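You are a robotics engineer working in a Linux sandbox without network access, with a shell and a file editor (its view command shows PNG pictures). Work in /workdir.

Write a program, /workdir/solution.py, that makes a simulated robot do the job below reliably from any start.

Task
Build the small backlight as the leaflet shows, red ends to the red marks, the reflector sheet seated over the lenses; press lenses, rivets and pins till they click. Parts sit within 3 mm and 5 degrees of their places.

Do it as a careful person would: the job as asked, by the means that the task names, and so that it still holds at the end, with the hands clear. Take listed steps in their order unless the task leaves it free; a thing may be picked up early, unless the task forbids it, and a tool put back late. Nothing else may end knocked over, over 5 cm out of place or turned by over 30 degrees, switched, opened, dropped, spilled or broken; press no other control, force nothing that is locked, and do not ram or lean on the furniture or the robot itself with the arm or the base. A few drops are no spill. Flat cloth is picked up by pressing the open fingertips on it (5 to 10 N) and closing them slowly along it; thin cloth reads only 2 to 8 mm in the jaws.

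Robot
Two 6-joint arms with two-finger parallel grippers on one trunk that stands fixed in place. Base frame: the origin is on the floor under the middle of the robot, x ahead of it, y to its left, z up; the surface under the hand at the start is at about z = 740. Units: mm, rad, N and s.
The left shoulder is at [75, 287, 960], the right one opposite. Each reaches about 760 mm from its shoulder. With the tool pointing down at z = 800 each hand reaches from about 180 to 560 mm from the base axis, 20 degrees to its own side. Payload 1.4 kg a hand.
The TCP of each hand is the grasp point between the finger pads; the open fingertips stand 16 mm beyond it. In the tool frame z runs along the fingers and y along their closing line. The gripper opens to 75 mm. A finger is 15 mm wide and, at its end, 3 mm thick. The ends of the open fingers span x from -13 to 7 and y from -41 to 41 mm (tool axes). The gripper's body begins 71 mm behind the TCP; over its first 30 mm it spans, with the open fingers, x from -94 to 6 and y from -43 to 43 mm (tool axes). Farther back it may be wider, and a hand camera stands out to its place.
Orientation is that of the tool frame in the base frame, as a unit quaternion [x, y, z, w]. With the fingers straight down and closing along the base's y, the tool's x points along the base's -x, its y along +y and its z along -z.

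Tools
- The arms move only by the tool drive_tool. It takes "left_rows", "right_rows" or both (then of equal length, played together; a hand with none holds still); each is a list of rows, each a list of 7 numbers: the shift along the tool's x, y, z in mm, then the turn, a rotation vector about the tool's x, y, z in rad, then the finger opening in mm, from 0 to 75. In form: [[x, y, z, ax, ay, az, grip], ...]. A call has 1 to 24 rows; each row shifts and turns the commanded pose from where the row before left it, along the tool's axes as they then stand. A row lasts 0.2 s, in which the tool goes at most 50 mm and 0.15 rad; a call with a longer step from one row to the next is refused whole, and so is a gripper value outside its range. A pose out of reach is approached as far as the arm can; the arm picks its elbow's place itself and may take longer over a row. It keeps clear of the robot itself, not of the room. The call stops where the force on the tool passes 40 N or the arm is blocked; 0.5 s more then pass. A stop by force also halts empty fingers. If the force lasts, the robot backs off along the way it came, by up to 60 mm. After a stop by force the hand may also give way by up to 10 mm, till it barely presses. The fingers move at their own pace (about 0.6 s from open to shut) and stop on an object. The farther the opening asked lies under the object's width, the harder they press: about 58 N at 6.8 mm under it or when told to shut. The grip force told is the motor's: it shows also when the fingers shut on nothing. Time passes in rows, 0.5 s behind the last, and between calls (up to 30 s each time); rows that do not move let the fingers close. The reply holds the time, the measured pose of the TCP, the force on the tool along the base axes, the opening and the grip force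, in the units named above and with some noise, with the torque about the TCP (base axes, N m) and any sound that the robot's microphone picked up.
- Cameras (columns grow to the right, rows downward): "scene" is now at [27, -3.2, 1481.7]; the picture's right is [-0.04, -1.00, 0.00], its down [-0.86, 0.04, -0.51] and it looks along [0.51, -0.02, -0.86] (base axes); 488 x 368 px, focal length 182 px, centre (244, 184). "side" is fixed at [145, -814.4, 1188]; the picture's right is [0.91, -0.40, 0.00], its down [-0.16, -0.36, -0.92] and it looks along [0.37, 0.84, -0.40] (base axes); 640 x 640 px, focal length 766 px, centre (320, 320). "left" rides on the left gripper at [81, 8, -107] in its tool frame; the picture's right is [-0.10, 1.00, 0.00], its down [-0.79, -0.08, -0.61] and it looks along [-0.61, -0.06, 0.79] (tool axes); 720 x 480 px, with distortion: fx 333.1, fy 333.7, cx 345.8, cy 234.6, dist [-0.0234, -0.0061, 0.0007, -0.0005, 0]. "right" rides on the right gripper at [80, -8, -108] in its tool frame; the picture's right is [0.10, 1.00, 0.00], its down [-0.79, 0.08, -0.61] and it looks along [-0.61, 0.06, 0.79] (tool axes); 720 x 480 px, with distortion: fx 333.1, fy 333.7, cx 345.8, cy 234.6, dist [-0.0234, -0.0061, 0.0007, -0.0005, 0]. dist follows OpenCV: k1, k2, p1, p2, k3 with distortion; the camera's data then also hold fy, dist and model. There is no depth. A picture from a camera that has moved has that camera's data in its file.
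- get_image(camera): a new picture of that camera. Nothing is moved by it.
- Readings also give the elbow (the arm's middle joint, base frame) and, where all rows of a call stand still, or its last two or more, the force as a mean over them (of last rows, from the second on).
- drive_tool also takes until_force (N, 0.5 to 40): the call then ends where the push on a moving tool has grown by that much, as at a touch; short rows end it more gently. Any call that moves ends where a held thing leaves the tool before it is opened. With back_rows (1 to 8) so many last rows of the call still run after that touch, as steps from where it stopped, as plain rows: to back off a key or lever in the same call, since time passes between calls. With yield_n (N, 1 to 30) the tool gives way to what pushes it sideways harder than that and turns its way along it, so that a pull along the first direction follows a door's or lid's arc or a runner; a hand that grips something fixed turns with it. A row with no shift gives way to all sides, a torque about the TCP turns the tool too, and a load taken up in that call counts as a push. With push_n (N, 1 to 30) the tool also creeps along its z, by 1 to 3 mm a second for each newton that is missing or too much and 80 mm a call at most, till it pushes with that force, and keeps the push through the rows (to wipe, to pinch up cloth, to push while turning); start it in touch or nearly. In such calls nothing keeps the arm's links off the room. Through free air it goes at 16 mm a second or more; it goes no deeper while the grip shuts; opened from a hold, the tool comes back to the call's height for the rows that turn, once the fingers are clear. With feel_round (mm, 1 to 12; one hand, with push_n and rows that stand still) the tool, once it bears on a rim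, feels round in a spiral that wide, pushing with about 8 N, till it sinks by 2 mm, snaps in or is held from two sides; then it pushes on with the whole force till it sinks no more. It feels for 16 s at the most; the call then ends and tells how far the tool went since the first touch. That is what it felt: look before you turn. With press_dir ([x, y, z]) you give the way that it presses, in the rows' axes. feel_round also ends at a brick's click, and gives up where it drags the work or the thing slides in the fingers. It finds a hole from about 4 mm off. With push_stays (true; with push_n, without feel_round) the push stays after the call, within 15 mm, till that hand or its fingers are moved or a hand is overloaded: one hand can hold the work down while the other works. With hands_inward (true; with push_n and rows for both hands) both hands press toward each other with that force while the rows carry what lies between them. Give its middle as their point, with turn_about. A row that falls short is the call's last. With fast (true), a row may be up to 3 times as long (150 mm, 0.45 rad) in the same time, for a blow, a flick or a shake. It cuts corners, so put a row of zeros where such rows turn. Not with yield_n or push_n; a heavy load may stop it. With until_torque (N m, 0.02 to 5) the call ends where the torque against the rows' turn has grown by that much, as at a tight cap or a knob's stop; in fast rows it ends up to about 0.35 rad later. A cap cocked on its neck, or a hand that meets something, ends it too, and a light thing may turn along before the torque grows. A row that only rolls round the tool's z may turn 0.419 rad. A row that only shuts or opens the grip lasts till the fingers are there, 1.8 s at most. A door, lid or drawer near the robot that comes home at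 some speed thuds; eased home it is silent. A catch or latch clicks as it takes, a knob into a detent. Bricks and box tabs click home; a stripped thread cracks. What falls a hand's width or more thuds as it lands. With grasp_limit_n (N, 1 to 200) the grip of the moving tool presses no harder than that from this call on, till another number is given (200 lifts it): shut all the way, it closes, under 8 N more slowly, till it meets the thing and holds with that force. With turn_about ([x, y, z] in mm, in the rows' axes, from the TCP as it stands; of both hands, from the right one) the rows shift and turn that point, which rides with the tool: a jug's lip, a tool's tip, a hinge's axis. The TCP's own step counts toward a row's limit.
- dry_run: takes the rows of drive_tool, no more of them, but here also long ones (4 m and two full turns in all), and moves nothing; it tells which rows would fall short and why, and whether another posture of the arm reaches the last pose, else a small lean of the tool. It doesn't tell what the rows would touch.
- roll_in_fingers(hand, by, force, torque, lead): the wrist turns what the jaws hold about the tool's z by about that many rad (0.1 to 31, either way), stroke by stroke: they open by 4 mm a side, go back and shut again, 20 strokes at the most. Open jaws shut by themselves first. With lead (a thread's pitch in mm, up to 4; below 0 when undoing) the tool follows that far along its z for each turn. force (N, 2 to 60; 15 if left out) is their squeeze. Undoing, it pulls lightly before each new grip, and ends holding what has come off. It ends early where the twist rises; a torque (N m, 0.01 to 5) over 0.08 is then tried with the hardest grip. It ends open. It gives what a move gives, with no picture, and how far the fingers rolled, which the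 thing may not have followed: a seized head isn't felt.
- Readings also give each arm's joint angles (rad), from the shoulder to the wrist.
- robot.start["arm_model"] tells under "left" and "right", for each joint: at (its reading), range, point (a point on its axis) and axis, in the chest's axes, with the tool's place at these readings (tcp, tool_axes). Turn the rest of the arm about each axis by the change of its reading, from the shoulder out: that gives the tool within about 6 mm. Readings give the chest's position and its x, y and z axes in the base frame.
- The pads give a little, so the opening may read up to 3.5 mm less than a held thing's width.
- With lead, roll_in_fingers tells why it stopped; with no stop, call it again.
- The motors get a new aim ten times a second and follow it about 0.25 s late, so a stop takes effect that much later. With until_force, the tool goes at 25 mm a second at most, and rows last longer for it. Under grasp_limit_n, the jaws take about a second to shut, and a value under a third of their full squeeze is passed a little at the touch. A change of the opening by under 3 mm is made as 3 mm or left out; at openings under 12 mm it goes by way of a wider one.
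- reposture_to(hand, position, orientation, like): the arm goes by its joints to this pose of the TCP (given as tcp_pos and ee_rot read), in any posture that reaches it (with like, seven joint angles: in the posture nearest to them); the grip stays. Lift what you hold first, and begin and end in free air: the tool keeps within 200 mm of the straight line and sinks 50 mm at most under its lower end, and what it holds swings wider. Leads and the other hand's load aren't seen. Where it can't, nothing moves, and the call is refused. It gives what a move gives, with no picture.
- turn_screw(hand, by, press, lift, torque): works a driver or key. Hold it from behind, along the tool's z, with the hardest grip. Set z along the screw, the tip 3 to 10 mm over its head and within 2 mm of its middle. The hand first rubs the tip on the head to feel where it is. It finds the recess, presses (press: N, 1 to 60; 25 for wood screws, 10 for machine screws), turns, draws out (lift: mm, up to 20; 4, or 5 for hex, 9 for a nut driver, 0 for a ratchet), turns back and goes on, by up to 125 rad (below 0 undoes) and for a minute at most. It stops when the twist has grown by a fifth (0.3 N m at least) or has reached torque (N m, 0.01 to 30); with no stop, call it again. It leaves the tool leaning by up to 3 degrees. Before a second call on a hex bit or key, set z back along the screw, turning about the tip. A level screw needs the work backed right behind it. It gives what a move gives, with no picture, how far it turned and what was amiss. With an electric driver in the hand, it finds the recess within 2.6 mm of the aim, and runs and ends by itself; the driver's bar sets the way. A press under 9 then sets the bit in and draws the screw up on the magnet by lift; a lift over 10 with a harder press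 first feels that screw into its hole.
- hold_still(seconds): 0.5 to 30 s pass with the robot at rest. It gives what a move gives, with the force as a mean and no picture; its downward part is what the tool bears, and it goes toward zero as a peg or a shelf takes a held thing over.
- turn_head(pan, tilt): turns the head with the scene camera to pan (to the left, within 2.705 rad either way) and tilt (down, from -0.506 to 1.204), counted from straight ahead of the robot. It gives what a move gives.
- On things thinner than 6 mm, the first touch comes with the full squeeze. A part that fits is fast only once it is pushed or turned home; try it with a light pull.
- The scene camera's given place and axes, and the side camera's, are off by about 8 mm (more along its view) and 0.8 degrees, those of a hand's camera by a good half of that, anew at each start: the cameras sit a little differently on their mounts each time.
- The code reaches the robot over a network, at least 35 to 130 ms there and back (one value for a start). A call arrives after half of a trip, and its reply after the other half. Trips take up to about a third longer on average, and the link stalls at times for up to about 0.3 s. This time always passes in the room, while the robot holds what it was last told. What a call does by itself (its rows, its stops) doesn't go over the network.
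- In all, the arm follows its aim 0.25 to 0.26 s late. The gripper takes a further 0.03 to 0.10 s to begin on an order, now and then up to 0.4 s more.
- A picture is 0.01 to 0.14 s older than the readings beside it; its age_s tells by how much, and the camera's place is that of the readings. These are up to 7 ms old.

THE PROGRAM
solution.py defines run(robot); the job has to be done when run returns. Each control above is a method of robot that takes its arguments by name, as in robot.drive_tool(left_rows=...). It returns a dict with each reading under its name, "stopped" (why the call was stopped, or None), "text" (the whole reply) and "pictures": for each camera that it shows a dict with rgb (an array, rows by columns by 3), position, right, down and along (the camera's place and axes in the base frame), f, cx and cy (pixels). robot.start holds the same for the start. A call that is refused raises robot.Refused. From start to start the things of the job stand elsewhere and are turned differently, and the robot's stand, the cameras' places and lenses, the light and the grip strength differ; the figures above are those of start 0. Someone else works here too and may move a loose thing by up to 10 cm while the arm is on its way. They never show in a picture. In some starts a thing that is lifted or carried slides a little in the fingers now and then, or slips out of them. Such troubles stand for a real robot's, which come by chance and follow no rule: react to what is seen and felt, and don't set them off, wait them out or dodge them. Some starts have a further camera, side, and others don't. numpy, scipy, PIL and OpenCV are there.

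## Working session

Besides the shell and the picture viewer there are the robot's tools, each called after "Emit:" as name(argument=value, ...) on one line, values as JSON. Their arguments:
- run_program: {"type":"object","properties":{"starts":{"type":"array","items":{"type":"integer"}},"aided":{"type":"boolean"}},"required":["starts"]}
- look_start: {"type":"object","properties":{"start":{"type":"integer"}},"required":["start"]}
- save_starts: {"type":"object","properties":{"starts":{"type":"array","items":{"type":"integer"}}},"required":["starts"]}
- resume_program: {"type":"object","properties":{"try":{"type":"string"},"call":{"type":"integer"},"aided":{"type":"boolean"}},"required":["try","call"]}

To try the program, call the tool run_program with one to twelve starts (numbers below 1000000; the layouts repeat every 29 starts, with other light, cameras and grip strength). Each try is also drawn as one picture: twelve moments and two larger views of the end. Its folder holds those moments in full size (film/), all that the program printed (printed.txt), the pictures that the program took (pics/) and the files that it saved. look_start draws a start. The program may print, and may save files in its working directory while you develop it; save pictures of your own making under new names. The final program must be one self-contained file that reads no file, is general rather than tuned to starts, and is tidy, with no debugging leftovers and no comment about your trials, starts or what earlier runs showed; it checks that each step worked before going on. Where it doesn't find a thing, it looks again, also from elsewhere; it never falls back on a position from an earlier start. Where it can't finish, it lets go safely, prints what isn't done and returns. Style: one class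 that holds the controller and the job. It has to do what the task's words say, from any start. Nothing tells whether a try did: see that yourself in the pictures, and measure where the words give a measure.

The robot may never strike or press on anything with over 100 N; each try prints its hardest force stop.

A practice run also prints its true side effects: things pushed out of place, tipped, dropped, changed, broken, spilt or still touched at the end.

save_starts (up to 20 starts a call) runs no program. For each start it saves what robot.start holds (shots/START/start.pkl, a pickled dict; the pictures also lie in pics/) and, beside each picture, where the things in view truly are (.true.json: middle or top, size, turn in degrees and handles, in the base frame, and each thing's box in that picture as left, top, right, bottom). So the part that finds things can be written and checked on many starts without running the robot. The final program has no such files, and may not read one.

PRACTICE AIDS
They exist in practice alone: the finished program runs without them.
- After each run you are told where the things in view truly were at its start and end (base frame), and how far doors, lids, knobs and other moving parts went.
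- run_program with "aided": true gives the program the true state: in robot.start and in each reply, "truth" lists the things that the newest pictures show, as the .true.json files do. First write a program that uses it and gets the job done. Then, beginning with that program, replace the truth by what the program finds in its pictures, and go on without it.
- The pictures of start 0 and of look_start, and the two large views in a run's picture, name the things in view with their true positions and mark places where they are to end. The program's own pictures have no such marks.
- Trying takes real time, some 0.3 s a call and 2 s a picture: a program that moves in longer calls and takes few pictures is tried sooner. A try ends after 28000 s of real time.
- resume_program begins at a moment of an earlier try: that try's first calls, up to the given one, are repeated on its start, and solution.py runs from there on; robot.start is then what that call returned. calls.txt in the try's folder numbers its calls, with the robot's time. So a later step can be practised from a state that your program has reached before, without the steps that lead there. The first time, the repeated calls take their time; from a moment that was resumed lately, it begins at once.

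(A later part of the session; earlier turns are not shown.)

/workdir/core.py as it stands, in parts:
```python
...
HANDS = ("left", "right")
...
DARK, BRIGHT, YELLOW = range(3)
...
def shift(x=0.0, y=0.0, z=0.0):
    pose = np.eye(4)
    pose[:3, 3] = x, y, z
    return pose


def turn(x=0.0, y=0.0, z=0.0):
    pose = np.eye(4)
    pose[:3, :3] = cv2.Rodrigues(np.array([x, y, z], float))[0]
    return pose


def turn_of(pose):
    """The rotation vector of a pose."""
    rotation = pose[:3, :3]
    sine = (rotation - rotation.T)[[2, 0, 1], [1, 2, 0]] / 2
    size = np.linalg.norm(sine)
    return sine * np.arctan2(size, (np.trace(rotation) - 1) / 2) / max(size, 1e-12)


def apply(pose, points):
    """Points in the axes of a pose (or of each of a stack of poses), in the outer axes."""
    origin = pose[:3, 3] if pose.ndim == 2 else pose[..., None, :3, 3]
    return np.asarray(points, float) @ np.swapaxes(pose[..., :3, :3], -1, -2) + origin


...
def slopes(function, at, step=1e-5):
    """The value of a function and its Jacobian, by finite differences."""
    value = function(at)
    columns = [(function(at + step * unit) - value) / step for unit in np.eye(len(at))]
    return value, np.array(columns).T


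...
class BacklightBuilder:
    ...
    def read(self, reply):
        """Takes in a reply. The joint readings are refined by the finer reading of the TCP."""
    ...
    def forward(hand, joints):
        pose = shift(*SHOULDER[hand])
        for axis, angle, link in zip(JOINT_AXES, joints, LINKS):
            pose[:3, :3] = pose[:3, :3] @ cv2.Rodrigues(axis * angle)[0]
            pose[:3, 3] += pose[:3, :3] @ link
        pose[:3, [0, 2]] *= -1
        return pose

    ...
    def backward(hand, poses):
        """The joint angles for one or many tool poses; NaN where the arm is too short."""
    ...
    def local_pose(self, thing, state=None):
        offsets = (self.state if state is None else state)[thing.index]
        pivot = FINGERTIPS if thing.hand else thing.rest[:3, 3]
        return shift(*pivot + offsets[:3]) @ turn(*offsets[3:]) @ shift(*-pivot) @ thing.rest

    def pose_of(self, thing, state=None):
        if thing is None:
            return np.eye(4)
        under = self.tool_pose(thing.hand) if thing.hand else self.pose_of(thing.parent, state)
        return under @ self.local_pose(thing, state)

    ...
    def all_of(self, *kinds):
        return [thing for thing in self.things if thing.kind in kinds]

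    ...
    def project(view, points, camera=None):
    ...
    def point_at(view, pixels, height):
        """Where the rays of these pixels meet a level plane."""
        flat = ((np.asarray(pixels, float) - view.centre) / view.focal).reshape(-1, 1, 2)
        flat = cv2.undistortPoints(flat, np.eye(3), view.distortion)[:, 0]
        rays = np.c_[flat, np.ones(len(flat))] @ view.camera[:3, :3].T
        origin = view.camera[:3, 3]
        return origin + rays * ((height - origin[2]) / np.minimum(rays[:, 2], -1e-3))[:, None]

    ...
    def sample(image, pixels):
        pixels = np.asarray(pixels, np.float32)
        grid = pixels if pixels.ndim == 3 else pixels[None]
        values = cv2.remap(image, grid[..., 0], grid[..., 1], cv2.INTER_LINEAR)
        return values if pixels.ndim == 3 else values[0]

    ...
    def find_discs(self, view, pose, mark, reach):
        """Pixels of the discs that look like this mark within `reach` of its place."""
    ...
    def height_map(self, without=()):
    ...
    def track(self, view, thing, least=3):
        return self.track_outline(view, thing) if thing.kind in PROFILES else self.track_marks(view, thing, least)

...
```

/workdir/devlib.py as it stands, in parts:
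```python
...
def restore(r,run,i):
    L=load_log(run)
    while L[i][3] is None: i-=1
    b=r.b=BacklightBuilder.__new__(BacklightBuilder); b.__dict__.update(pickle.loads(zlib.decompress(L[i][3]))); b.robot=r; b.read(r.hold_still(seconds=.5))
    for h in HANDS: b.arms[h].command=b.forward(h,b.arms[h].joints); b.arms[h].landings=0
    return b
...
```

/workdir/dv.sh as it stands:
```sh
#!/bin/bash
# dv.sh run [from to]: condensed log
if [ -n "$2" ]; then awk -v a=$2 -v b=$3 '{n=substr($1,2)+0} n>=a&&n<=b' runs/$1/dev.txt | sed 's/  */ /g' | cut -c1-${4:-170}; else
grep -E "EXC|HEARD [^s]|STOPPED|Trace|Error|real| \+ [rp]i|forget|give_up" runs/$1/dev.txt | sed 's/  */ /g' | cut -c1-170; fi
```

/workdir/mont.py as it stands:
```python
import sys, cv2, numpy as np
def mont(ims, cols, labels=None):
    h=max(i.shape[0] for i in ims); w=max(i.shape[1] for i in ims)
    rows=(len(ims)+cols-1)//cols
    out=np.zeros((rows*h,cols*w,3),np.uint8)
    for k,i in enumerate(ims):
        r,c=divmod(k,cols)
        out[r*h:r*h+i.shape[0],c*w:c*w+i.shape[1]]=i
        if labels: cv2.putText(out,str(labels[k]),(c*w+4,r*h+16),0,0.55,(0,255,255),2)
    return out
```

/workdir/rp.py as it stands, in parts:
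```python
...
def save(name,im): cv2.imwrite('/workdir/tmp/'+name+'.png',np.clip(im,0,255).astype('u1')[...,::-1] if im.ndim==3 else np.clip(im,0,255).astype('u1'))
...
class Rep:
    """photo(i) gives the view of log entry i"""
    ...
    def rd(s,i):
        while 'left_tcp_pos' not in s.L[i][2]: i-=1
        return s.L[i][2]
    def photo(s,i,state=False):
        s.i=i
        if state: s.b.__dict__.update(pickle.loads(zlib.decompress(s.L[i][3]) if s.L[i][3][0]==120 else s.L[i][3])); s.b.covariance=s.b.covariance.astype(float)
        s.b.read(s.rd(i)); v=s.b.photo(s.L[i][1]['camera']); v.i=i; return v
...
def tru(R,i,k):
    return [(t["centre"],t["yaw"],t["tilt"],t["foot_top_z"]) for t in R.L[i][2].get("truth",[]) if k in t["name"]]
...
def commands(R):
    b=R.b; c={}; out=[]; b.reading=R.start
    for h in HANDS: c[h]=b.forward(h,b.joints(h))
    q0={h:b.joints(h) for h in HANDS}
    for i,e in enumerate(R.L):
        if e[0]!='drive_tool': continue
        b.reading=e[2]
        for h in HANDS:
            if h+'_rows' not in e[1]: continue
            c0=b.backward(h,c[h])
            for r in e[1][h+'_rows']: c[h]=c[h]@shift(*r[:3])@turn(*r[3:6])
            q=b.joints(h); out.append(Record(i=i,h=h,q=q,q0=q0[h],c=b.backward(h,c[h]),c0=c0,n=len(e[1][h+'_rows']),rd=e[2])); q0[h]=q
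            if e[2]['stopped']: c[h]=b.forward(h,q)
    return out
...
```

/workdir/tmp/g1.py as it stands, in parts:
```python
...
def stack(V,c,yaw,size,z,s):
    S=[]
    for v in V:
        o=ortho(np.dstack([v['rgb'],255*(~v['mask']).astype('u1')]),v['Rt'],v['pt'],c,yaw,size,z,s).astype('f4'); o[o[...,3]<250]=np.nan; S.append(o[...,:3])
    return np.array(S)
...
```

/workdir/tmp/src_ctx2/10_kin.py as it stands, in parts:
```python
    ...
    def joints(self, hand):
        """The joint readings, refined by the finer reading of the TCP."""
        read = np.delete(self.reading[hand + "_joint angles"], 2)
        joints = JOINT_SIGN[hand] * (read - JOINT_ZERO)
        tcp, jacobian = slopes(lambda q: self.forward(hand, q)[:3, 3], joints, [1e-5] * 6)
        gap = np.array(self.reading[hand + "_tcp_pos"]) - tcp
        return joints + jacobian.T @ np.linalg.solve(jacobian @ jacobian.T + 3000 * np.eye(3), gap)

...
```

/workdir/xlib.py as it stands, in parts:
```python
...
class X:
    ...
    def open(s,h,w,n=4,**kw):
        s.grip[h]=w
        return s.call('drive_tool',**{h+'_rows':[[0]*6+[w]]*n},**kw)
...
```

View /workdir/tmp/m.png

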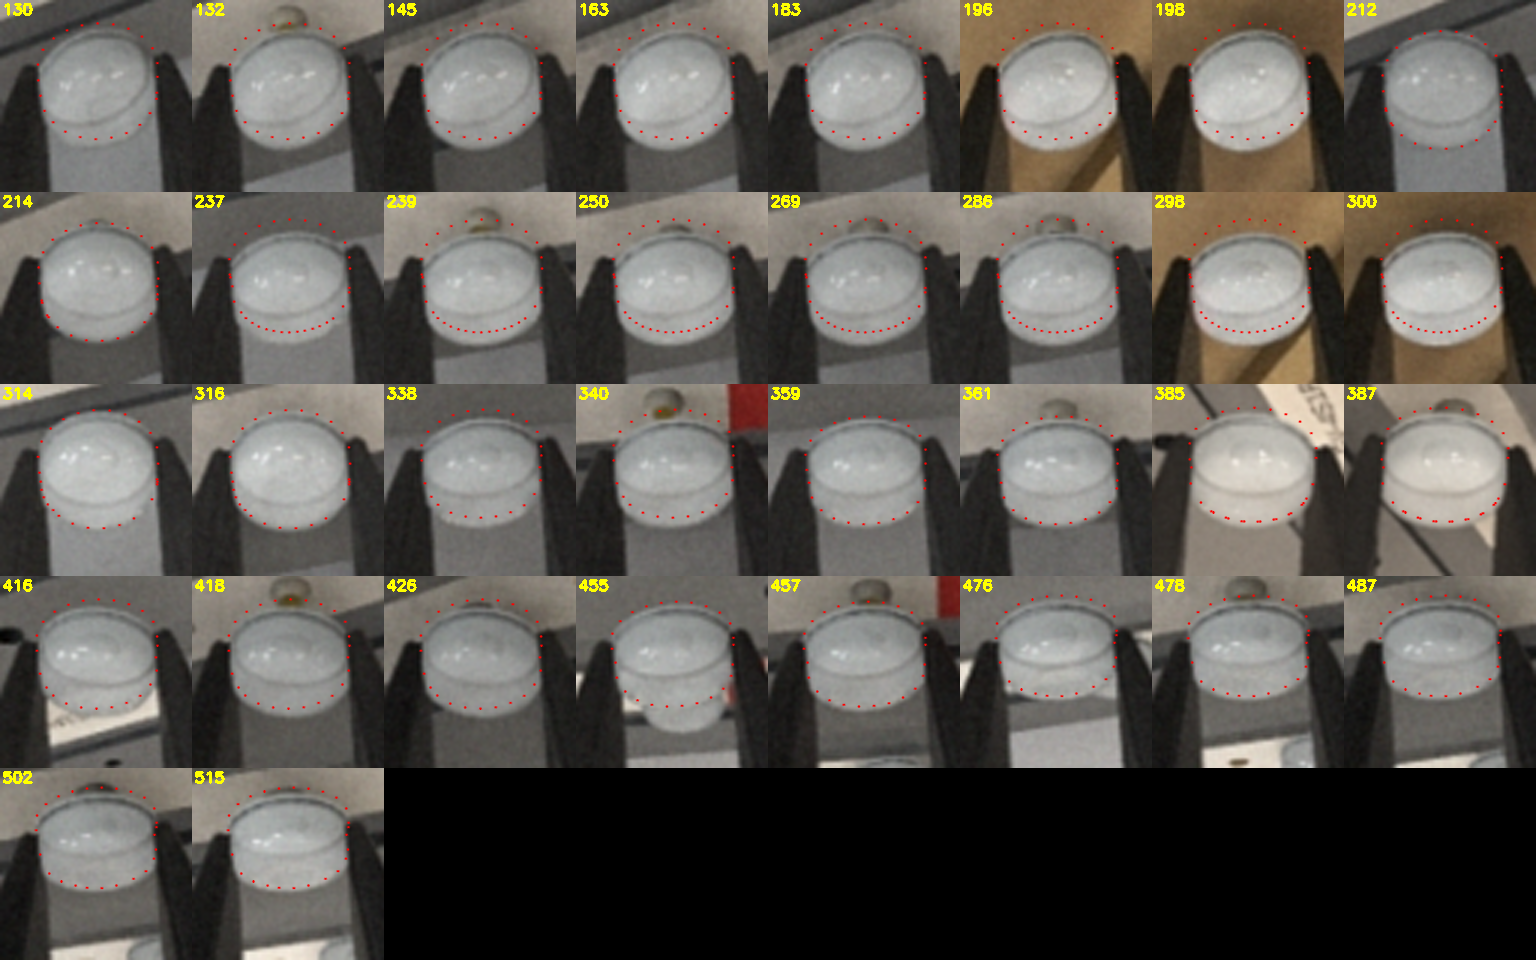

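```bash
cd /workdir && python3 - <<'E'
s=open('/workdir/rp.py').read()
s=s.replace("b.reading=R.start","b.read(R.start)").replace("b.reading=e[2]","b.read(e[2])").replace("b.joints(h)","b.arms[h].joints")
open('/workdir/rp.py','w').write(s)
E
cat > tmp/a.py <<'E'
import sys,time; sys.path.insert(0,'/workdir')
from rp import *
for run in ('013_start0','013_start5','012_start1'):
  R=Rep(run); b=R.b
  for hand in HANDS:
    D=[];T=[]
    for c in commands(R):
        if c.h!=hand or c.rd['stopped'] or hand+'_mean force' not in c.rd: continue
        P=b.forward(hand,c.q); J=slopes(lambda q:np.r_[b.forward(hand,q)[:3,3],turn_of(b.forward(hand,q)@inverse(P))],c.q)[1]
        W=np.r_[c.rd[hand+'_mean force'],1000*np.array(c.rd[hand+'_wrist_torque'])]
        D.append(c.q-c.c);T.append(J.T@W/1000)
    D=np.array(D);T=np.array(T); ok=~np.isnan(D).any(1); D=D[ok];T=T[ok]
    f=[np.polyfit(D[:,j],T[:,j],1) for j in range(6)]
    print(run,hand,len(D),'K',np.array(f)[:,0],'off',np.array(f)[:,1],'res',np.array([np.std(T[:,j]-np.polyval(f[j],D[:,j])) for j in range(6)]),'sd',T.std(0))
E
python3 tmp/a.py; ./dv.sh 013_start0 563 640 | grep -v "look [a-z]* [pb]"
```

```text
013_start0 left 310 K [ 12.5  259.88  12.05  18.65  15.89   1.39] off [ 0.07 -0.23 -0.24  0.09  0.03 -0.  ] res [0.29 1.48 0.91 0.43 0.11 0.05] sd [0.3  2.77 0.92 0.48 0.14 0.05]
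013_start0 right 179 K [  6.57 112.88  15.13   3.9    4.39   1.31] off [ 0.02 -0.89 -0.89  0.02 -0.02  0.  ] res [0.16 3.09 1.64 0.57 0.07 0.04] sd [0.17 3.55 1.67 0.58 0.08 0.04]
013_start5 left 504 K [ -2.99 188.24  31.89  10.77   4.97   1.21] off [-0.01 -0.09 -0.41  0.12 -0.01  0.  ] res [0.16 1.75 1.04 0.45 0.07 0.04] sd [0.16 2.34 1.1  0.47 0.07 0.04]
013_start5 right 113 K [  6.16 193.78   2.82   3.61   7.92   2.19] off [ 0.04 -0.44 -0.39  0.07 -0.01  0.01] res [0.21 1.73 1.36 0.62 0.1  0.06] sd [0.22 2.51 1.36 0.62 0.11 0.06]
012_start1 left 346 K [  5.59 271.26  35.2   11.72   2.28   1.36] off [ 0.02  0.18 -0.36  0.05  0.   -0.  ] res [0.14 1.23 1.12 0.41 0.06 0.04] sd [0.14 2.53 1.14 0.43 0.06 0.04]
012_start1 right 10 K [-14.85 -17.62  34.96  33.59  21.19  -4.03] off [ 0.11  0.03 -0.12  0.13 -0.04  0.03] res [0.14 0.23 0.81 0.66 0.05 0.04] sd [0.15 0.26 0.85 0.67 0.08 0.04]
[565 808s] look left ('rivet', True) pan#9:3/0.17/d1.3 rivet#29:57/0.56/d0.6 rivet#28:50/0.68/d0.3
[566 810s] mv [643.4 72.8 757.2] miss [-0.1 0.3 0.5] F [-4.54 1.66 0.73] w 25.9
[567 810s] look left ('rivet', False) rivet#29:52/0.68/d1.2
[568 811s] mv [643.4 72.8 754.7] miss [-0.1 1.1 -0.6] F [-4.18 1.42 0.96] w 25.9
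[569 812s] mv [643.4 72.8 754.7] miss [-0.1 1.1 -0.6] F [-2.88 1.28 0.83] w 25.9
[570 814s] mv [643.4 72.8 754.7] miss [-0.8 0.5 -1.9] F [ 4.31 -1.91 -0.64] w 25.9
[571 815s] mv [643.4 72.8 754.7] miss [-0.8 0.5 -1.9] F [ 2.46 -0.74 -0.79] w 25.9
[572 816s] mv [643.4 72.8 754.7] miss [0.4 0.2 0.7] F [0.23 0.16 0.16] w 25.9
[573 817s] grip (0, 50) 0.0 [644.1 72.6 755.9]
[574 818s] grip (26,) 25.9 [644.2 72.9 756. ]
[574 818s] EXC RuntimeError('the rivet did not come into the jaws')
[574 818s] withdraw
[575 819s] mv [644.2 72.9 791. ] miss [-1.3 0.5 -1.2] F [ 2. -1.12 -1.06] w 25.9
[575 819s] forget rivet#28[640.1 73.3 740. ]y-0t0
[575 819s] take_stock
[577 825s] inspect pan#9[486. 125. 740.]y-86t0
[579 830s] look left ('pan', True) pan#9:10/0.22/d0.7
[579 830s] fit_one rivet
[579 830s] search ['rivet']
[581 832s] examine [650.1 156.3 748.3]
[583 836s] look left 
[585 839s] + rivet#30[654.7 155.6 758. ]y180t180
[585 839s] pick right rivet#22[ 340.1 -364.9 740. ]y-0t0 cost5.2 lean48 -> (-70.0, 59.0, 3.5)
[588 850s] look right ('rivet', True) rivet#30:70/0.42/d0.2 rivet#30:68/0.42/d1.0 pin#23:73/0.34/d0.8 pin#24:71/0.28/d0.6 pin#25:76/0.34/d0.5 pin#26:58/0.36/d0.1 rivet#22
[589 852s] mv [ 342.6 -362.2 757.7] miss [1.8 0.1 0.7] F [ 0.1 -0.35 -0.2 ] w 27.2
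[590 852s] look right ('rivet', True) pin#24:63/0.43/d1.4 pin#25:68/0.41/d0.3 pin#26:48/0.33/d0.0 rivet#22:73/0.35/d0.1
[591 854s] mv [ 342.6 -362.2 755.2] miss [0.9 1.1 0.3] F [ 0.39 -1.61 -0.62] w 27.2
[592 855s] mv [ 342.6 -362.2 755.2] miss [0.2 0.2 0.2] F [ 1.01 -0.58 -1.31] w 27.2
[593 856s] grip (0, 50) 12.5 [ 342.7 -361.9 755. ]
[594 858s] mv [ 342.7 -361.9 795. ] miss [ 1. 1.1 -1.2] F [-0.48 -0.11 -0.65] w 12.3
[594 858s] deliver right rivet#22[ 341. -363.8 778.8]y-1t0 cost5.2 lean48 -> (-70.0, 59.0, 3.5)
[596 863s] look right ('pan', False) rivet#30:51/0.25/d2.3
[596 863s] inspect pan#9[486. 125. 740.]y-86t0 ['right']
[598 865s] look right ('pan', False)
[600 867s] look right ('pan', True) rivet#30:66/0.28/d1.0 pan#9:7/0.38/d1.0
[602 870s] look right 
[602 870s] load w 12.3 [-0.12 0.02 0.16 -0.01 -1.87 0.06] rivet#22:42/0.39/d0.7
[602 871s] STOPPED stopped in row 4 (right hand): the force on the tool passed its limit at 40 N (the readings are from after the stop); the commanded pose is now the mea
[603 871s] EXC RuntimeError('stopped in row 4 (right hand): the force on the tool passed its limit at 40 N (the readings are from after the stop); the commanded pose is n
[603 871s] withdraw
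[604 873s] mv [541.6 199.3 795. ] miss [ 3.5 3.6 15.9] F [0.87 0.75 0.69] w 12.3
[605 874s] take_stock
[608 882s] inspect pan#9[486.2 125.1 740. ]y-86t0
[610 886s] look left ('pan', True) pan#9:11/0.21/d0.7
[610 886s] fit_one rivet
[610 886s] deliver right rivet#22[ 157.7 -489. 970.3]y-125t49 cost3.9 lean46 -> (-70.0, 59.0, 3.5)
[614 899s] look right ('pan', False)
[614 899s] inspect pan#9[486.1 125.2 740. ]y-86t0 ['right']
[616 901s] look right ('pan', False)
[618 904s] look right ('pan', True) rivet#30:67/0.25/d1.4 pan#9:8/0.40/d0.6
[620 906s] look right 
[620 906s] load w 12.3 [-0.49 0.03 -0.03 -0.04 0.27 0.09] rivet#22:36/0.25/d0.7
[621 907s] mv [543.5 201.2 772.1] miss [-2.2 -3.1 -5.8] F [ 6.3 5.69 -2.06] w 12.3
[622 907s] look right 
[622 907s] load w 12.3 [-0.66 0.08 0.2 -0.02 0.22 0.11] rivet#22:40/0.28/d0.3
[622 907s] press_home right 
[623 909s] mv [543.3 201. 770.1] miss [-0.7 -0.5 -2.6] F [ 4.9 5.39 -1.32] w 12.3
[624 910s] mv [543.3 201. 770.1] miss [1.4 1.8 2.9] F [-3.34 -3.64 0.48] w 12.3
[625 911s] mv [543.3 201. 770.1] miss [-1.2 -0.7 -2.8] F [ 4.76 4.93 -1.18] w 12.3
[626 912s] mv [543.3 201. 766.1] miss [-0.3 -0.3 0.4] F [ 2.59 2.92 -0.02] w 12.3
[627 914s] mv [543.3 201. 759.6] miss [1.1 1.3 5. ] F [-0.04 -0.26 1.57] w 12.3
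[628 915s] mv [543.3 201. 753.1] miss [0.7 3.2 6.5] F [-0.17 -0.21 1.65] w 12.3
[629 916s] mv [543.3 201. 746.6] miss [1.5 3.4 9.6] F [-4.35 -3.91 7.5 ] w 12.3
[630 917s] mv [543.3 201. 741.9] miss [ 1.2 3.4 13.1] F [-8.25 -8.7 12.43] w 12.3
[631 918s] mv [543.3 201. 738.9] miss [ 1.5 3.3 15.3] F [-9.42 -9.98 15.23] w 12.3
[632 920s] mv [543.3 201. 735.9] miss [ 1.8 2.9 17.2] F [ -9.68 -10.18 17.86] w 12.3
[632 921s] HEARD snap
[633 921s] mv [543.3 201. 732.9] miss [ 1.8 2.8 18.9] F [-11.28 -11.53 20.62] w 12.3
[634 922s] mv [543.3 201. 745.5] miss [ 2. 2.9 10. ] F [0.4 1.3 7.7] w 12.3
[634 922s] let_go right [-70. 59. 3.5] pan#9[486.2 125.2 740. ]y-87t0
[635 923s] grip (24,) 24.3 [547.4 206.5 755.2]
[636 924s] mv [547.4 206.5 790.2] miss [-0.2 0.4 -0. ] F [-0.36 0.04 -1.03] w 24.3
[636 924s] fit_one rivet
[636 924s] pick right rivet#29[ 755.5 -174. 740. ]y-3t0 cost12.3 lean56 -> (70.0, -59.0, 3.5)
[636 929s] STOPPED stopped in row 13 (right hand): the force on the tool passed its limit at 40 N (the readings are from after the stop); the commanded pose is now the me
[637 929s] EXC RuntimeError('stopped in row 13 (right hand): the force on the tool passed its limit at 40 N (the readings are from after the stop); the commanded pose is 
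[637 929s] give_up
[639 935s] real 1391 cpu 69
```

```bash
cd /workdir && cat > tmp/a.py <<'E'
import sys,time; sys.path.insert(0,'/workdir')
from rp import *
R=Rep('013_start0'); b=R.b
for c in commands(R):
    if c.i in (595,601,603,604,619,621,623,635,636,637): print(c.i,c.q,'bend',round(c.q[2]+1.331,2),c.c,c.rd['right_tcp_pos'],c.rd['right_wrist_force'],c.n)
print(R.L[637][2]['text'][:600])
print(tru(R,585,'rivet'),tru(R,565,'rivet'),tru(R,567,'rivet'))
v=R.photo(622,True); H=b.height_map(); save('h',cv2.applyColorMap(np.clip((H-740)*3,0,255).astype('u1')[::-1,::-1],cv2.COLORMAP_TURBO)*(0.6+0.4*b.table[::-1,::-1,None]))
E
python3 tmp/a.py; python3 sh.py 013_start0 583 585 596 622; python3 -c "
import cv2,numpy as np
a=cv2.imread('/workdir/tmp/m.png');h=cv2.imread('/workdir/tmp/h.png');h=np.pad(h,((0,0),(0,1440-850),(0,0)));cv2.imwrite('/workdir/tmp/m.png',np.vstack([a,h]))"
```

```text
595 [ 0.82  1.25 -1.06 -1.1   0.02  0.07] bend 0.27 [ 0.83  1.28 -1.11 -1.07  0.02  0.07] [526.7, 203.2, 878.4] [-4.2, -4.7, 0.0] 24
601 [ 0.82  1.29 -1.14 -1.06  0.01  0.08] bend 0.19 [ 0.82  1.29 -1.16 -1.05  0.02  0.08] [530.9, 202.9, 876.0] [-5.3, -5.8, -0.1] 7
603 [ 0.82  1.43 -1.15 -1.14  0.02  0.08] bend 0.18 [ 0.82  1.41 -1.12 -1.15  0.02  0.08] [528.7, 202.4, 799.1] [-3.1, -4.1, -4.9] 4
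604 [ 0.82  1.34 -1.12 -1.13  0.02  0.08] bend 0.21 [ 0.82  1.43 -1.26 -1.03  0.02  0.08] [531.9, 204.6, 840.1] [0.7, 0.5, 1.3] 3
619 [ 0.81  1.36 -1.11 -1.13  0.    0.08] bend 0.22 [0.82  nan  nan  nan 0.01 0.08] [531.9, 202.1, 829.6] [-6.5, -6.1, 1.0] 7
621 [ 0.82  1.35 -0.97 -1.27  0.02  0.08] bend 0.37 [ 0.82  1.38 -1.01 -1.24  0.03  0.08] [528.0, 200.8, 795.3] [6.6, 5.7, -1.9] 3
623 [ 0.82  1.33 -0.93 -1.32  0.02  0.08] bend 0.41 [ 0.82  1.37 -0.98 -1.27  0.03  0.08] [529.0, 202.9, 796.6] [3.6, 4.3, -1.1] 3
635 [ 0.82  1.38 -0.95 -1.37  0.02  0.08] bend 0.38 [ 0.82  1.41 -0.96 -1.33  0.03  0.08] [533.3, 208.8, 784.4] [-3.7, -4.8, 4.0] 1
636 [ 0.82  1.33 -0.99 -1.28  0.03  0.08] bend 0.34 [ 0.82  1.37 -1.04 -1.23  0.03  0.08] [533.4, 208.6, 819.4] [6.4, 6.0, -1.6] 3
637 [ 0.19  1.41 -1.13 -1.13 -0.4  -0.26] bend 0.2 [ 0.08   nan   nan   nan -0.47 -0.33] [714.1, -116.8, 805.7] [5.6, 1.5, -2.5] 15
time_s: 929.1
left_tcp_pos: [161.6, 513.7, 989.1]
left_ee_rot: [-0.543, 0.84, 0.001, 0.003]
left_wrist_force: [1.4, 1.8, -0.2]
left_wrist_torque: [-0.01, -0.01, 0.02]
left_width: 25.9
left_grip_force: 0.1
left_joint angles: [-1.131, 0.026, 0.0, 1.763, 1.346, 1.569, 0.017]
left_elbow: [71.1, 324.0, 1224.2]
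right_tcp_pos: [714.1, -116.8, 805.7]
right_ee_rot: [-0.28, 0.853, 0.17, 0.407]
right_wrist_force: [5.6, 1.5, -2.5]
right_wrist_torque: [0.01, -0.06, 0.02]
right_width: 24.3
right_grip_force: 0.1
right_joint angles: [0.192, 1.41, 0.0, 0.443, 0.445, 1.166, -0.258]
right_elbow: [335.1, -246.0, 
[([655.0, 155.0, 749.0], 31.0, 180, [740.0, 757.0]), ([550.0, 59.0, 753.0], 174.0, 0, [744.0, 761.0]), ([341.0, -365.0, 749.0], 163.0, 0, [740.0, 758.0]), ([756.0, -175.0, 749.0], -159.0, 0, [740.0, 758.0])] [([641.0, 73.0, 749.0], -132.0, 0, [740.0, 758.0]), ([550.0, 59.0, 753.0], 174.0, 0, [744.0, 761.0]), ([341.0, -365.0, 749.0], 163.0, 0, [740.0, 758.0]), ([756.0, -175.0, 749.0], -159.0, 0, [740.0, 758.0])] [([655.0, 155.0, 749.0], 31.0, 180, [740.0, 757.0]), ([550.0, 59.0, 753.0], 174.0, 0, [744.0, 761.0]), ([341.0, -365.0, 749.0], 163.0, 0, [740.0, 758.0]), ([756.0, -175.0, 749.0], -159.0, 0, [740.0, 758.0])]
```

View /workdir/tmp/m.png

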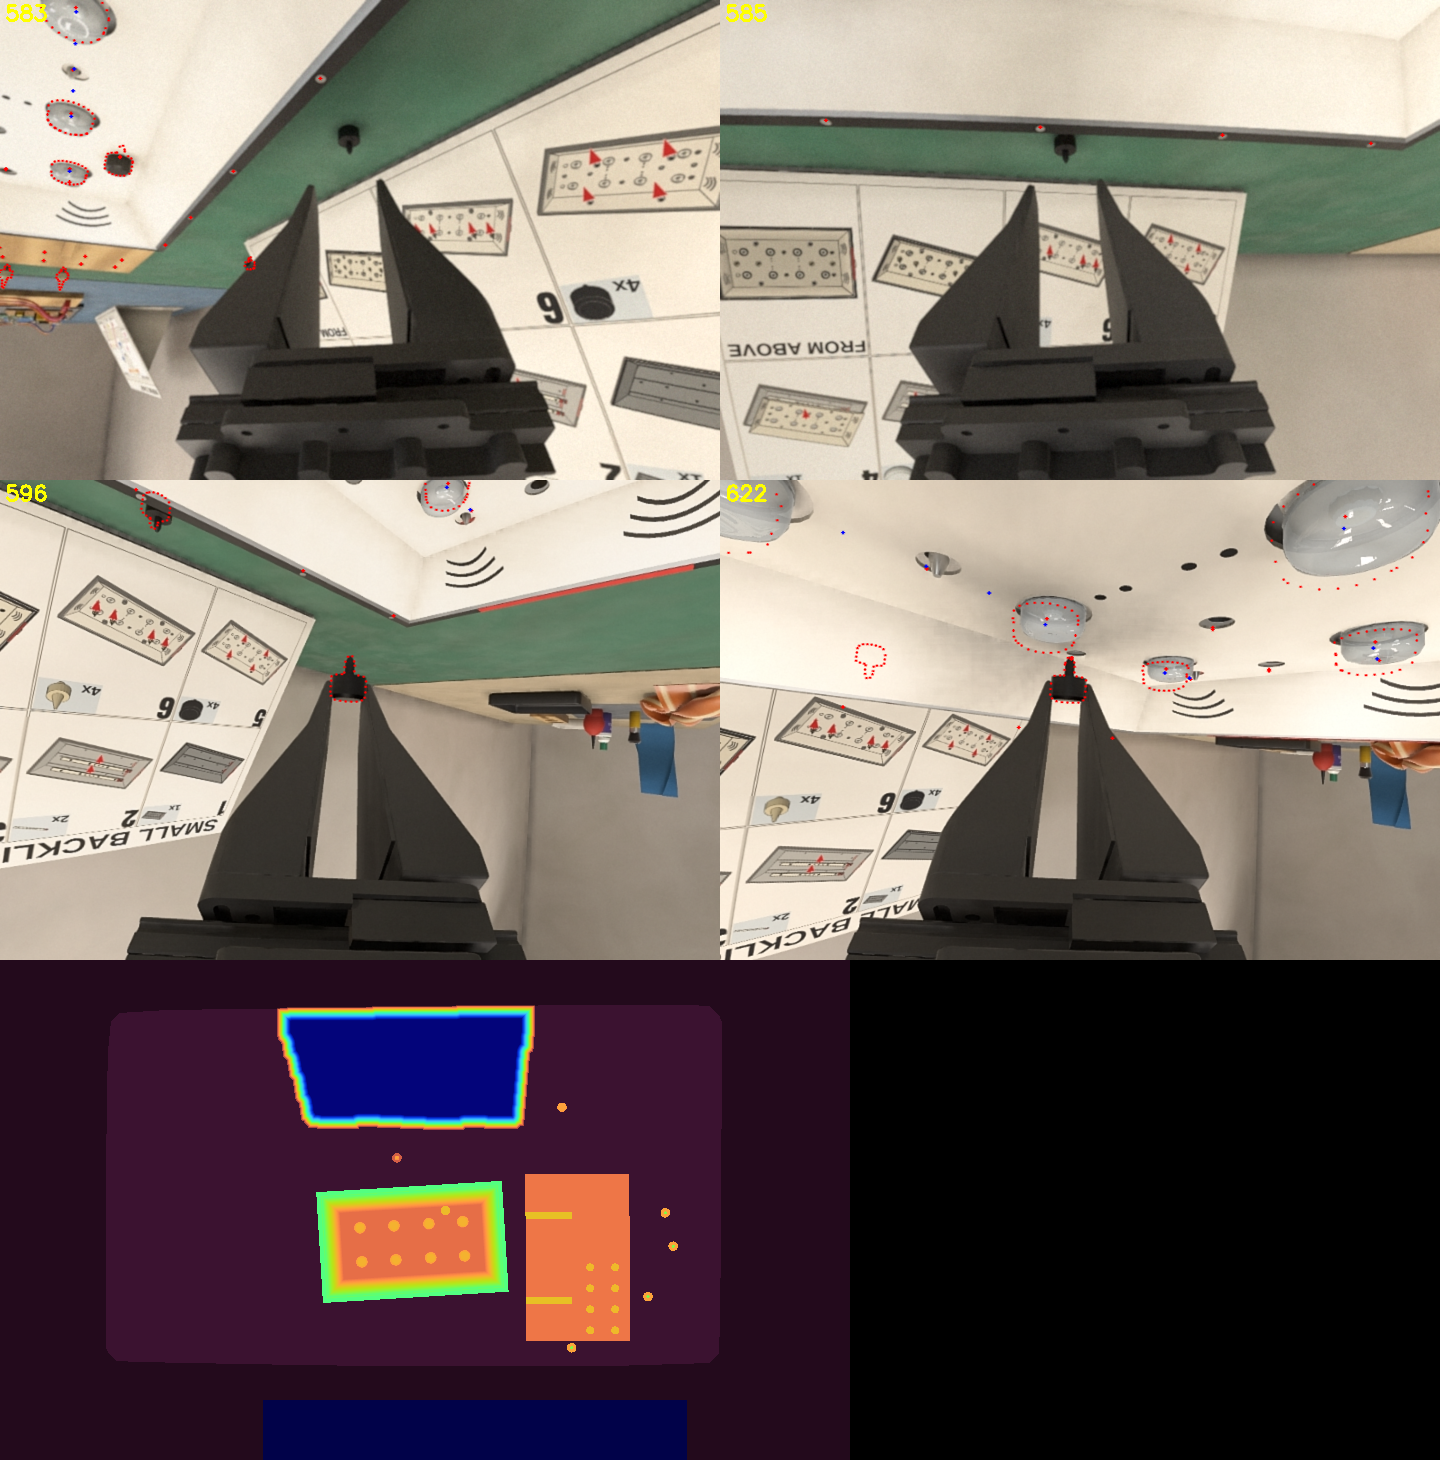

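```bash
cd /workdir && python3 sh.py 013_start0 565 567 -c 120,0,600,320; ./dv.sh 013_start0 560 565; sed -n 564,570p runs/013_start0/calls.txt | cut -c1-200; python3 - <<'E'
from rp import *
R=Rep('013_start0'); print(R.L[566][1], R.L[566][2].get('heard'), R.L[566][2].get('truth') is None)
for i in R.pics[-24:-12]: print(i,tru(R,i,'rivet'))
E
```

```text
[560 794s] grip (24,) 24.2 [553.8 61.5 754.6]
[561 795s] mv [553.8 61.5 789.6] miss [-0.8 -0.4 -3.1] F [-0.21 -0.33 -1.55] w 24.2
[561 795s] fit_one rivet
[561 795s] pick left rivet#28[640.2 73.4 740. ]y2t0 cost1.8 lean40 -> (-70.0, 59.0, 3.5)
[565 808s] look left ('rivet', True) pan#9:3/0.17/d1.3 rivet#29:57/0.56/d0.6 rivet#28:50/0.68/d0.3
564 808.0 s drive_tool
565 808.1 s get_image
566 809.5 s drive_tool
567 809.6 s get_image
568 811.0 s drive_tool
569 812.3 s drive_tool
570 813.5 s drive_tool
{'left_rows': [[26.320074492975436, 6.5526555863715, 39.16688775198031, 0.008025785407705129, -0.004442335418911634, 0.019568336016924606, 26.0], [1.1368683772161603e-13, 0.0, 5.684341886080802e-14, 7.818646809019798e-26, -4.968772218516928e-25, -1.4678629565131897e-24, 26.0], [1.1368683772161603e-13, 0.0, 5.684341886080802e-14, 7.818646809019798e-26, -4.968772218516928e-25, -1.4678629565131897e-24, 26.0]]} None False
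526 [([641.0, 73.0, 749.0], -132.0, 0, [740.0, 758.0]), ([682.0, -120.0, 749.0], 154.0, 0, [740.0, 758.0]), ([341.0, -365.0, 749.0], 163.0, 0, [740.0, 758.0]), ([756.0, -175.0, 749.0], -159.0, 0, [740.0, 758.0])]
536 [([641.0, 73.0, 749.0], -132.0, 0, [740.0, 758.0]), ([682.0, -120.0, 749.0], 154.0, 0, [740.0, 758.0]), ([341.0, -365.0, 749.0], 163.0, 0, [740.0, 758.0]), ([756.0, -175.0, 749.0], -159.0, 0, [740.0, 758.0])]
539 [([641.0, 73.0, 749.0], -132.0, 0, [740.0, 758.0]), ([682.0, -120.0, 749.0], 154.0, 0, [740.0, 758.0]), ([341.0, -365.0, 749.0], 163.0, 0, [740.0, 758.0]), ([756.0, -175.0, 749.0], -159.0, 0, [740.0, 758.0])]
541 [([641.0, 73.0, 749.0], -132.0, 0, [740.0, 758.0]), ([682.0, -120.0, 749.0], 154.0, 0, [740.0, 758.0]), ([341.0, -365.0, 749.0], 163.0, 0, [740.0, 758.0]), ([756.0, -175.0, 749.0], -159.0, 0, [740.0, 758.0])]
546 [([641.0, 73.0, 749.0], -132.0, 0, [740.0, 758.0]), ([552.0, 60.0, 820.0], 175.0, 2, [811.0, 829.0]), ([341.0, -365.0, 749.0], 163.0, 0, [740.0, 758.0]), ([756.0, -175.0, 749.0], -159.0, 0, [740.0, 758.0])]
548 [([641.0, 73.0, 749.0], -132.0, 0, [740.0, 758.0]), ([553.0, 61.0, 770.0], 175.0, 2, [761.0, 779.0]), ([341.0, -365.0, 749.0], 163.0, 0, [740.0, 758.0]), ([756.0, -175.0, 749.0], -159.0, 0, [740.0, 758.0])]
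565 [([641.0, 73.0, 749.0], -132.0, 0, [740.0, 758.0]), ([550.0, 59.0, 753.0], 174.0, 0, [744.0, 761.0]), ([341.0, -365.0, 749.0], 163.0, 0, [740.0, 758.0]), ([756.0, -175.0, 749.0], -159.0, 0, [740.0, 758.0])]
567 [([655.0, 155.0, 749.0], 31.0, 180, [740.0, 757.0]), ([550.0, 59.0, 753.0], 174.0, 0, [744.0, 761.0]), ([341.0, -365.0, 749.0], 163.0, 0, [740.0, 758.0]), ([756.0, -175.0, 749.0], -159.0, 0, [740.0, 758.0])]
579 [([655.0, 155.0, 749.0], 31.0, 180, [740.0, 757.0]), ([550.0, 59.0, 753.0], 174.0, 0, [744.0, 761.0]), ([341.0, -365.0, 749.0], 163.0, 0, [740.0, 758.0]), ([756.0, -175.0, 749.0], -159.0, 0, [740.0, 758.0])]
581 [([655.0, 155.0, 749.0], 31.0, 180, [740.0, 757.0]), ([550.0, 59.0, 753.0], 174.0, 0, [744.0, 761.0]), ([341.0, -365.0, 749.0], 163.0, 0, [740.0, 758.0]), ([756.0, -175.0, 749.0], -159.0, 0, [740.0, 758.0])]
583 [([655.0, 155.0, 749.0], 31.0, 180, [740.0, 757.0]), ([550.0, 59.0, 753.0], 174.0, 0, [744.0, 761.0]), ([341.0, -365.0, 749.0], 163.0, 0, [740.0, 758.0]), ([756.0, -175.0, 749.0], -159.0, 0, [740.0, 758.0])]
585 [([655.0, 155.0, 749.0], 31.0, 180, [740.0, 757.0]), ([550.0, 59.0, 753.0], 174.0, 0, [744.0, 761.0]), ([341.0, -365.0, 749.0], 163.0, 0, [740.0, 758.0]), ([756.0, -175.0, 749.0], -159.0, 0, [740.0, 758.0])]
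```

View /workdir/tmp/m.png

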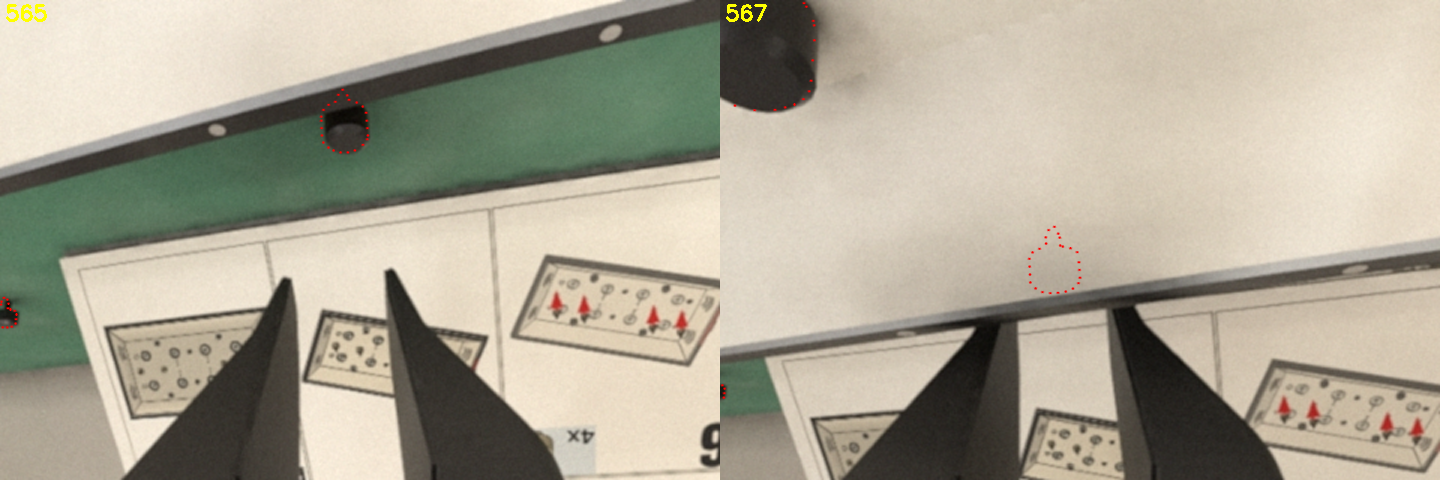

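```bash
cd /workdir && cat > tmp/a.py <<'E'
import sys,time; sys.path.insert(0,'/workdir')
from rp import *
from scipy.optimize import least_squares
for run in ('013_start0','013_start5','012_start1'):
  R=Rep(run); b=R.b; CC=commands(R)
  for hand in HANDS:
    Q=[];T=[];C=[]
    for c in CC:
        if c.h!=hand: continue
        if c.rd['stopped'] or np.isnan(c.c).any() or c.c[2]<-1.15: break
        if hand+'_mean force' not in c.rd: continue
        P=b.forward(hand,c.q); J=slopes(lambda q:np.r_[b.forward(hand,q)[:3,3],turn_of(b.forward(hand,q)@inverse(P))],c.q)[1]
        W=np.r_[c.rd[hand+'_wrist_force'],1000*np.array(c.rd[hand+'_wrist_torque'])]
        Q.append(c.q);T.append(J.T@W/1000);C.append(b.forward(hand,c.c))
    if len(Q)<40: continue
    Q=np.array(Q);T=np.array(T);C=np.array(C); S=np.cumsum(Q[:,1:4],1)
    def fit(x,show=False):
        D=np.nan_to_num(Q-b.backward(hand,shift(*x[:3]+[300,0,980])@turn(*x[3:]/500)@shift(-300,0,-980)@C))*1000; r=[]
        for j in range(6):
            G=[[],[np.sin(S[:,0]),np.cos(S[:,1]),np.sin(S[:,2])],[np.cos(S[:,1]),np.sin(S[:,2])],[np.sin(S[:,2])],[Q[:,4]],[]][j]
            A=np.array([T[:,j],T[:,j]*0+1,*G]).T; p=np.linalg.lstsq(A,D[:,j],rcond=None)[0]; r.append(D[:,j]-A@p)
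            if show: print('  ',j,'mrad/Nm',p,'res',r[-1].std().round(2),'sd',D[:,j].std().round(2),'Tsd',T[:,j].std().round(2))
        return np.concatenate(r)
    x=least_squares(fit,np.zeros(6),loss='soft_l1').x; print(run,hand,len(Q),x); fit(x,True)
E
python3 tmp/a.py
```

```text
013_start0 left 310 [-0.85 -1.18 -0.76 -0.67 -0.57 -1.82]
   0 mrad/Nm [0.88 3.33] res 2.55 sd 2.57 Tsd 0.34
   1 mrad/Nm [ 2.86 -6.99 -3.27  4.61 -6.45] res 4.6 sd 9.05 Tsd 2.7
   2 mrad/Nm [ 0.89 -4.26  5.47 -0.16] res 8.54 sd 8.65 Tsd 0.9
   3 mrad/Nm [11.28  5.43 -2.18] res 10.38 sd 11.61 Tsd 0.46
   4 mrad/Nm [19.48 -0.79  0.77] res 4.34 sd 5.22 Tsd 0.15
   5 mrad/Nm [10.45 -0.93] res 3.97 sd 4.0 Tsd 0.05
013_start0 right 158 [-10.9    7.61  -8.61  -2.02   0.51  16.15]
   0 mrad/Nm [  1.02 -34.65] res 2.92 sd 2.94 Tsd 0.29
   1 mrad/Nm [  2.5  -42.08 -11.6   45.88  -1.18] res 4.56 sd 11.84 Tsd 3.48
   2 mrad/Nm [  0.74  -1.35 -24.56  -8.74] res 6.95 sd 8.07 Tsd 1.68
   3 mrad/Nm [ 0.55 29.11 -8.35] res 12.58 sd 12.69 Tsd 0.59
   4 mrad/Nm [ 4.58 -4.6  -2.82] res 3.16 sd 3.25 Tsd 0.11
   5 mrad/Nm [2.93 2.3 ] res 4.28 sd 4.28 Tsd 0.04
013_start5 left 504 [ 0.34  1.78 -1.6  -0.13 -0.09  1.37]
   0 mrad/Nm [ 0.35 -3.  ] res 2.72 sd 2.72 Tsd 0.23
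   1 mrad/Nm [ 2.49 -7.82  2.11  6.82  3.11] res 5.72 sd 8.44 Tsd 2.33
   2 mrad/Nm [ 2.02 -4.43 -2.17 -8.31] res 8.83 sd 9.31 Tsd 1.12
   3 mrad/Nm [ 7.71 10.47  4.17] res 11.43 sd 11.98 Tsd 0.44
   4 mrad/Nm [ 5.04 -0.93  2.29] res 3.45 sd 3.51 Tsd 0.1
   5 mrad/Nm [12.63 -0.47] res 3.69 sd 3.73 Tsd 0.04
013_start5 right 96 [ 1.07 -0.2   0.96  1.21  1.03 -1.5 ]
   0 mrad/Nm [-0.56  2.47] res 3.16 sd 3.16 Tsd 0.25
   1 mrad/Nm [  2.63 -13.51  -3.    14.72  -4.79] res 5.16 sd 8.23 Tsd 2.4
   2 mrad/Nm [  0.17  16.07 -16.99   5.48] res 9.28 sd 9.6 Tsd 1.31
   3 mrad/Nm [ 1.72  1.01 -6.79] res 10.58 sd 10.73 Tsd 0.56
   4 mrad/Nm [8.23 0.13 2.53] res 3.57 sd 3.72 Tsd 0.1
   5 mrad/Nm [ 3.25 -2.12] res 3.67 sd 3.68 Tsd 0.05
012_start1 left 346 [ 1.55  1.16 -0.85  0.49  0.37  1.89]
   0 mrad/Nm [-0.74 -4.28] res 2.34 sd 2.35 Tsd 0.22
   1 mrad/Nm [  2.74 -11.83  -0.51  11.11  -0.86] res 3.76 sd 8.28 Tsd 2.49
   2 mrad/Nm [  1.44   9.85 -12.     2.64] res 6.56 sd 6.87 Tsd 1.13
   3 mrad/Nm [ 7.29  3.87 -4.99] res 10.25 sd 10.7 Tsd 0.41
   4 mrad/Nm [ 4.47 -0.44 -0.31] res 3.12 sd 3.14 Tsd 0.09
   5 mrad/Nm [ 6.95 -0.83] res 3.35 sd 3.37 Tsd 0.04
```

```bash
cd /workdir && cat > tmp/a.py <<'E'
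import sys,time; sys.path.insert(0,'/workdir')
from rp import *
ims=[]
for run,i in (('013_start0',7),('013_start5',7),('013_start5',554),('013_start0',536)):
    R=Rep(run); v=R.photo(i,True); b=R.b; s=b.all_of('sheet')[0]; b.track(v,b.pan); b.track(v,s); P=b.pose_of(s)
    g=np.stack(np.broadcast_arrays(np.arange(-190,190,.5)[None],np.arange(-115,115,.5)[:,None],.6),-1)
    ims.append(b.sample(v.rgb,b.project(v,apply(P,g))).astype('u1'))
    print(sorted({tuple(apply(inverse(P),b.point_at(v,p,P[2,3]+.6))[0,:2].round(1).tolist()) for x in (-35,35,-103,103) for y in (-14,0,14) for p in b.find_discs(v,P,(x,y,.6,1.5,DARK),7)}), b.local_pose(s)[:3,3])
save('m',mont(ims,2))
E
python3 tmp/a.py; ./dv.sh 013_start5 528 554
```

```text
[(-35.3, -8.1), (-35.2, -16.0), (-35.2, 7.9), (-35.2, 15.8), (34.8, 7.9), (34.9, -16.1), (34.9, -8.1), (34.9, 15.9)] [474.19 515.56 740.  ]
[(-34.9, -15.9), (-34.9, -7.9), (-34.9, 8.1), (-34.9, 16.1), (35.1, 8.1), (35.1, 16.2), (35.2, -16.0), (35.3, -7.9)] [447.45 579.75 740.  ]
[(-35.1, -16.1), (-35.1, -8.2), (-35.1, 15.8), (-35.0, 7.8), (35.0, -16.2), (35.0, -8.0), (35.0, 7.9), (35.0, 15.9)] [-0.1  -0.66 11.54]
[(-35.4, -15.9), (-35.4, -8.0), (-35.4, 8.1), (-35.4, 16.1), (34.7, -15.8), (34.7, -7.9), (34.7, 8.2), (34.7, 16.2)] [ 0.57 -0.35 11.36]
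[528 724s] mv [285.1 572.5 758.1] miss [ 1.9 -1.6 -0.7] F [-0.76 -0.84 2.42] w 14.4
[529 725s] mv [285.1 572.5 758.1] miss [ 1.5 -0.4 -0.4] F [ 0.11 -0.73 -0.27] w 14.4
[530 726s] mv [285.1 572.5 758.1] miss [ 0.2 0.2 -0.6] F [ 0.02 0.1 -0.58] w 14.4
[531 728s] mv [285.1 572.5 758.1] miss [-0.6 1.2 -0.7] F [ 0.29 -0.96 -0.15] w 14.4
[532 729s] mv [285.1 572.5 758.1] miss [-0.8 0.3 -0.1] F [ 0.97 0.91 -1.6 ] w 14.4
[533 730s] grip (0, 25) 0.0 [284.6 571.6 758.1]
[534 731s] mv [284.6 571.6 798.1] miss [-2.7 -0.2 -0.1] F [ 0.63 -0.12 -0.7 ] w 0.0
[534 731s] deliver left sheet#10[445. 581.7 779.1]y3t0 cost5.6 lean52 -> (0.0, 0.0, 11.0)
[536 736s] look left ('pan', False)
[536 736s] inspect pan#9[434.1 212.2 740. ]y-94t0 ['left']
[538 740s] look left ('pan', False)
[540 743s] look left ('pan', True) pan#9:5/0.11/d0.4
[542 746s] look left 
[542 746s] load w 0.0 [0. 0. 0. 0. 0. 0.]
[543 747s] mv [444.3 375.4 784.4] miss [0.3 0.5 0.8] F [-3.58 -2.29 0.57] w 0.0
[544 747s] look left 
[544 747s] load w 0.0 [0. 0. 0. 0. 0. 0.]
[545 749s] mv [444.3 375.4 782.4] miss [ 1.5 -0.7 0.1] F [-0.39 -0.13 0.82] w 0.0
[546 750s] mv [444.3 375.4 782.4] miss [ 1.6 -1.4 -0.6] F [-2.92 -1.84 0.81] w 0.0
[547 751s] mv [444.3 375.4 782.4] miss [ 2.1 -0.7 -0.4] F [-1.4 -0.9 0.51] w 0.0
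[548 752s] mv [444.3 375.4 778.9] miss [ 1.5 -0.9 0.4] F [-1.06 -0.54 0.97] w 0.0
[549 754s] mv [444.3 375.4 776.4] miss [ 0.9 -1.1 0.7] F [0.34 0.01 0.55] w 0.0
[549 754s] let_go left [ 0. 0. 11.] pan#9[434.2 212.2 740. ]y-94t0
[550 755s] grip (6,) 6.1 [445.2 372.8 777.1]
[551 756s] mv [438.9 395.8 795.3] miss [ 1.1 -2.4 0.3] F [-2.32 -2.24 1.34] w 6.1
[552 757s] mv [440. 393.4 830.6] miss [ 1.3 -1.5 -1.1] F [ 1.2 1.37 -0.95] w 6.1
[552 757s] check_seat sheet#10[434.2 212.2 751. ]y-94t0
[552 757s] inspect sheet#10[434.2 212.2 751. ]y-94t0
[554 760s] look left ('sheet', True) pan#9:11/0.15/d0.4 rivet#22:46/0.38/d0.3 sheet#10:11/0.22/d0.9
[554 760s] fit_one rivet
[554 760s] pick right rivet#22[ 533. -243.6 740. ]y1t0 cost1.1 lean32 -> (70.0, 59.0, 3.5)
```

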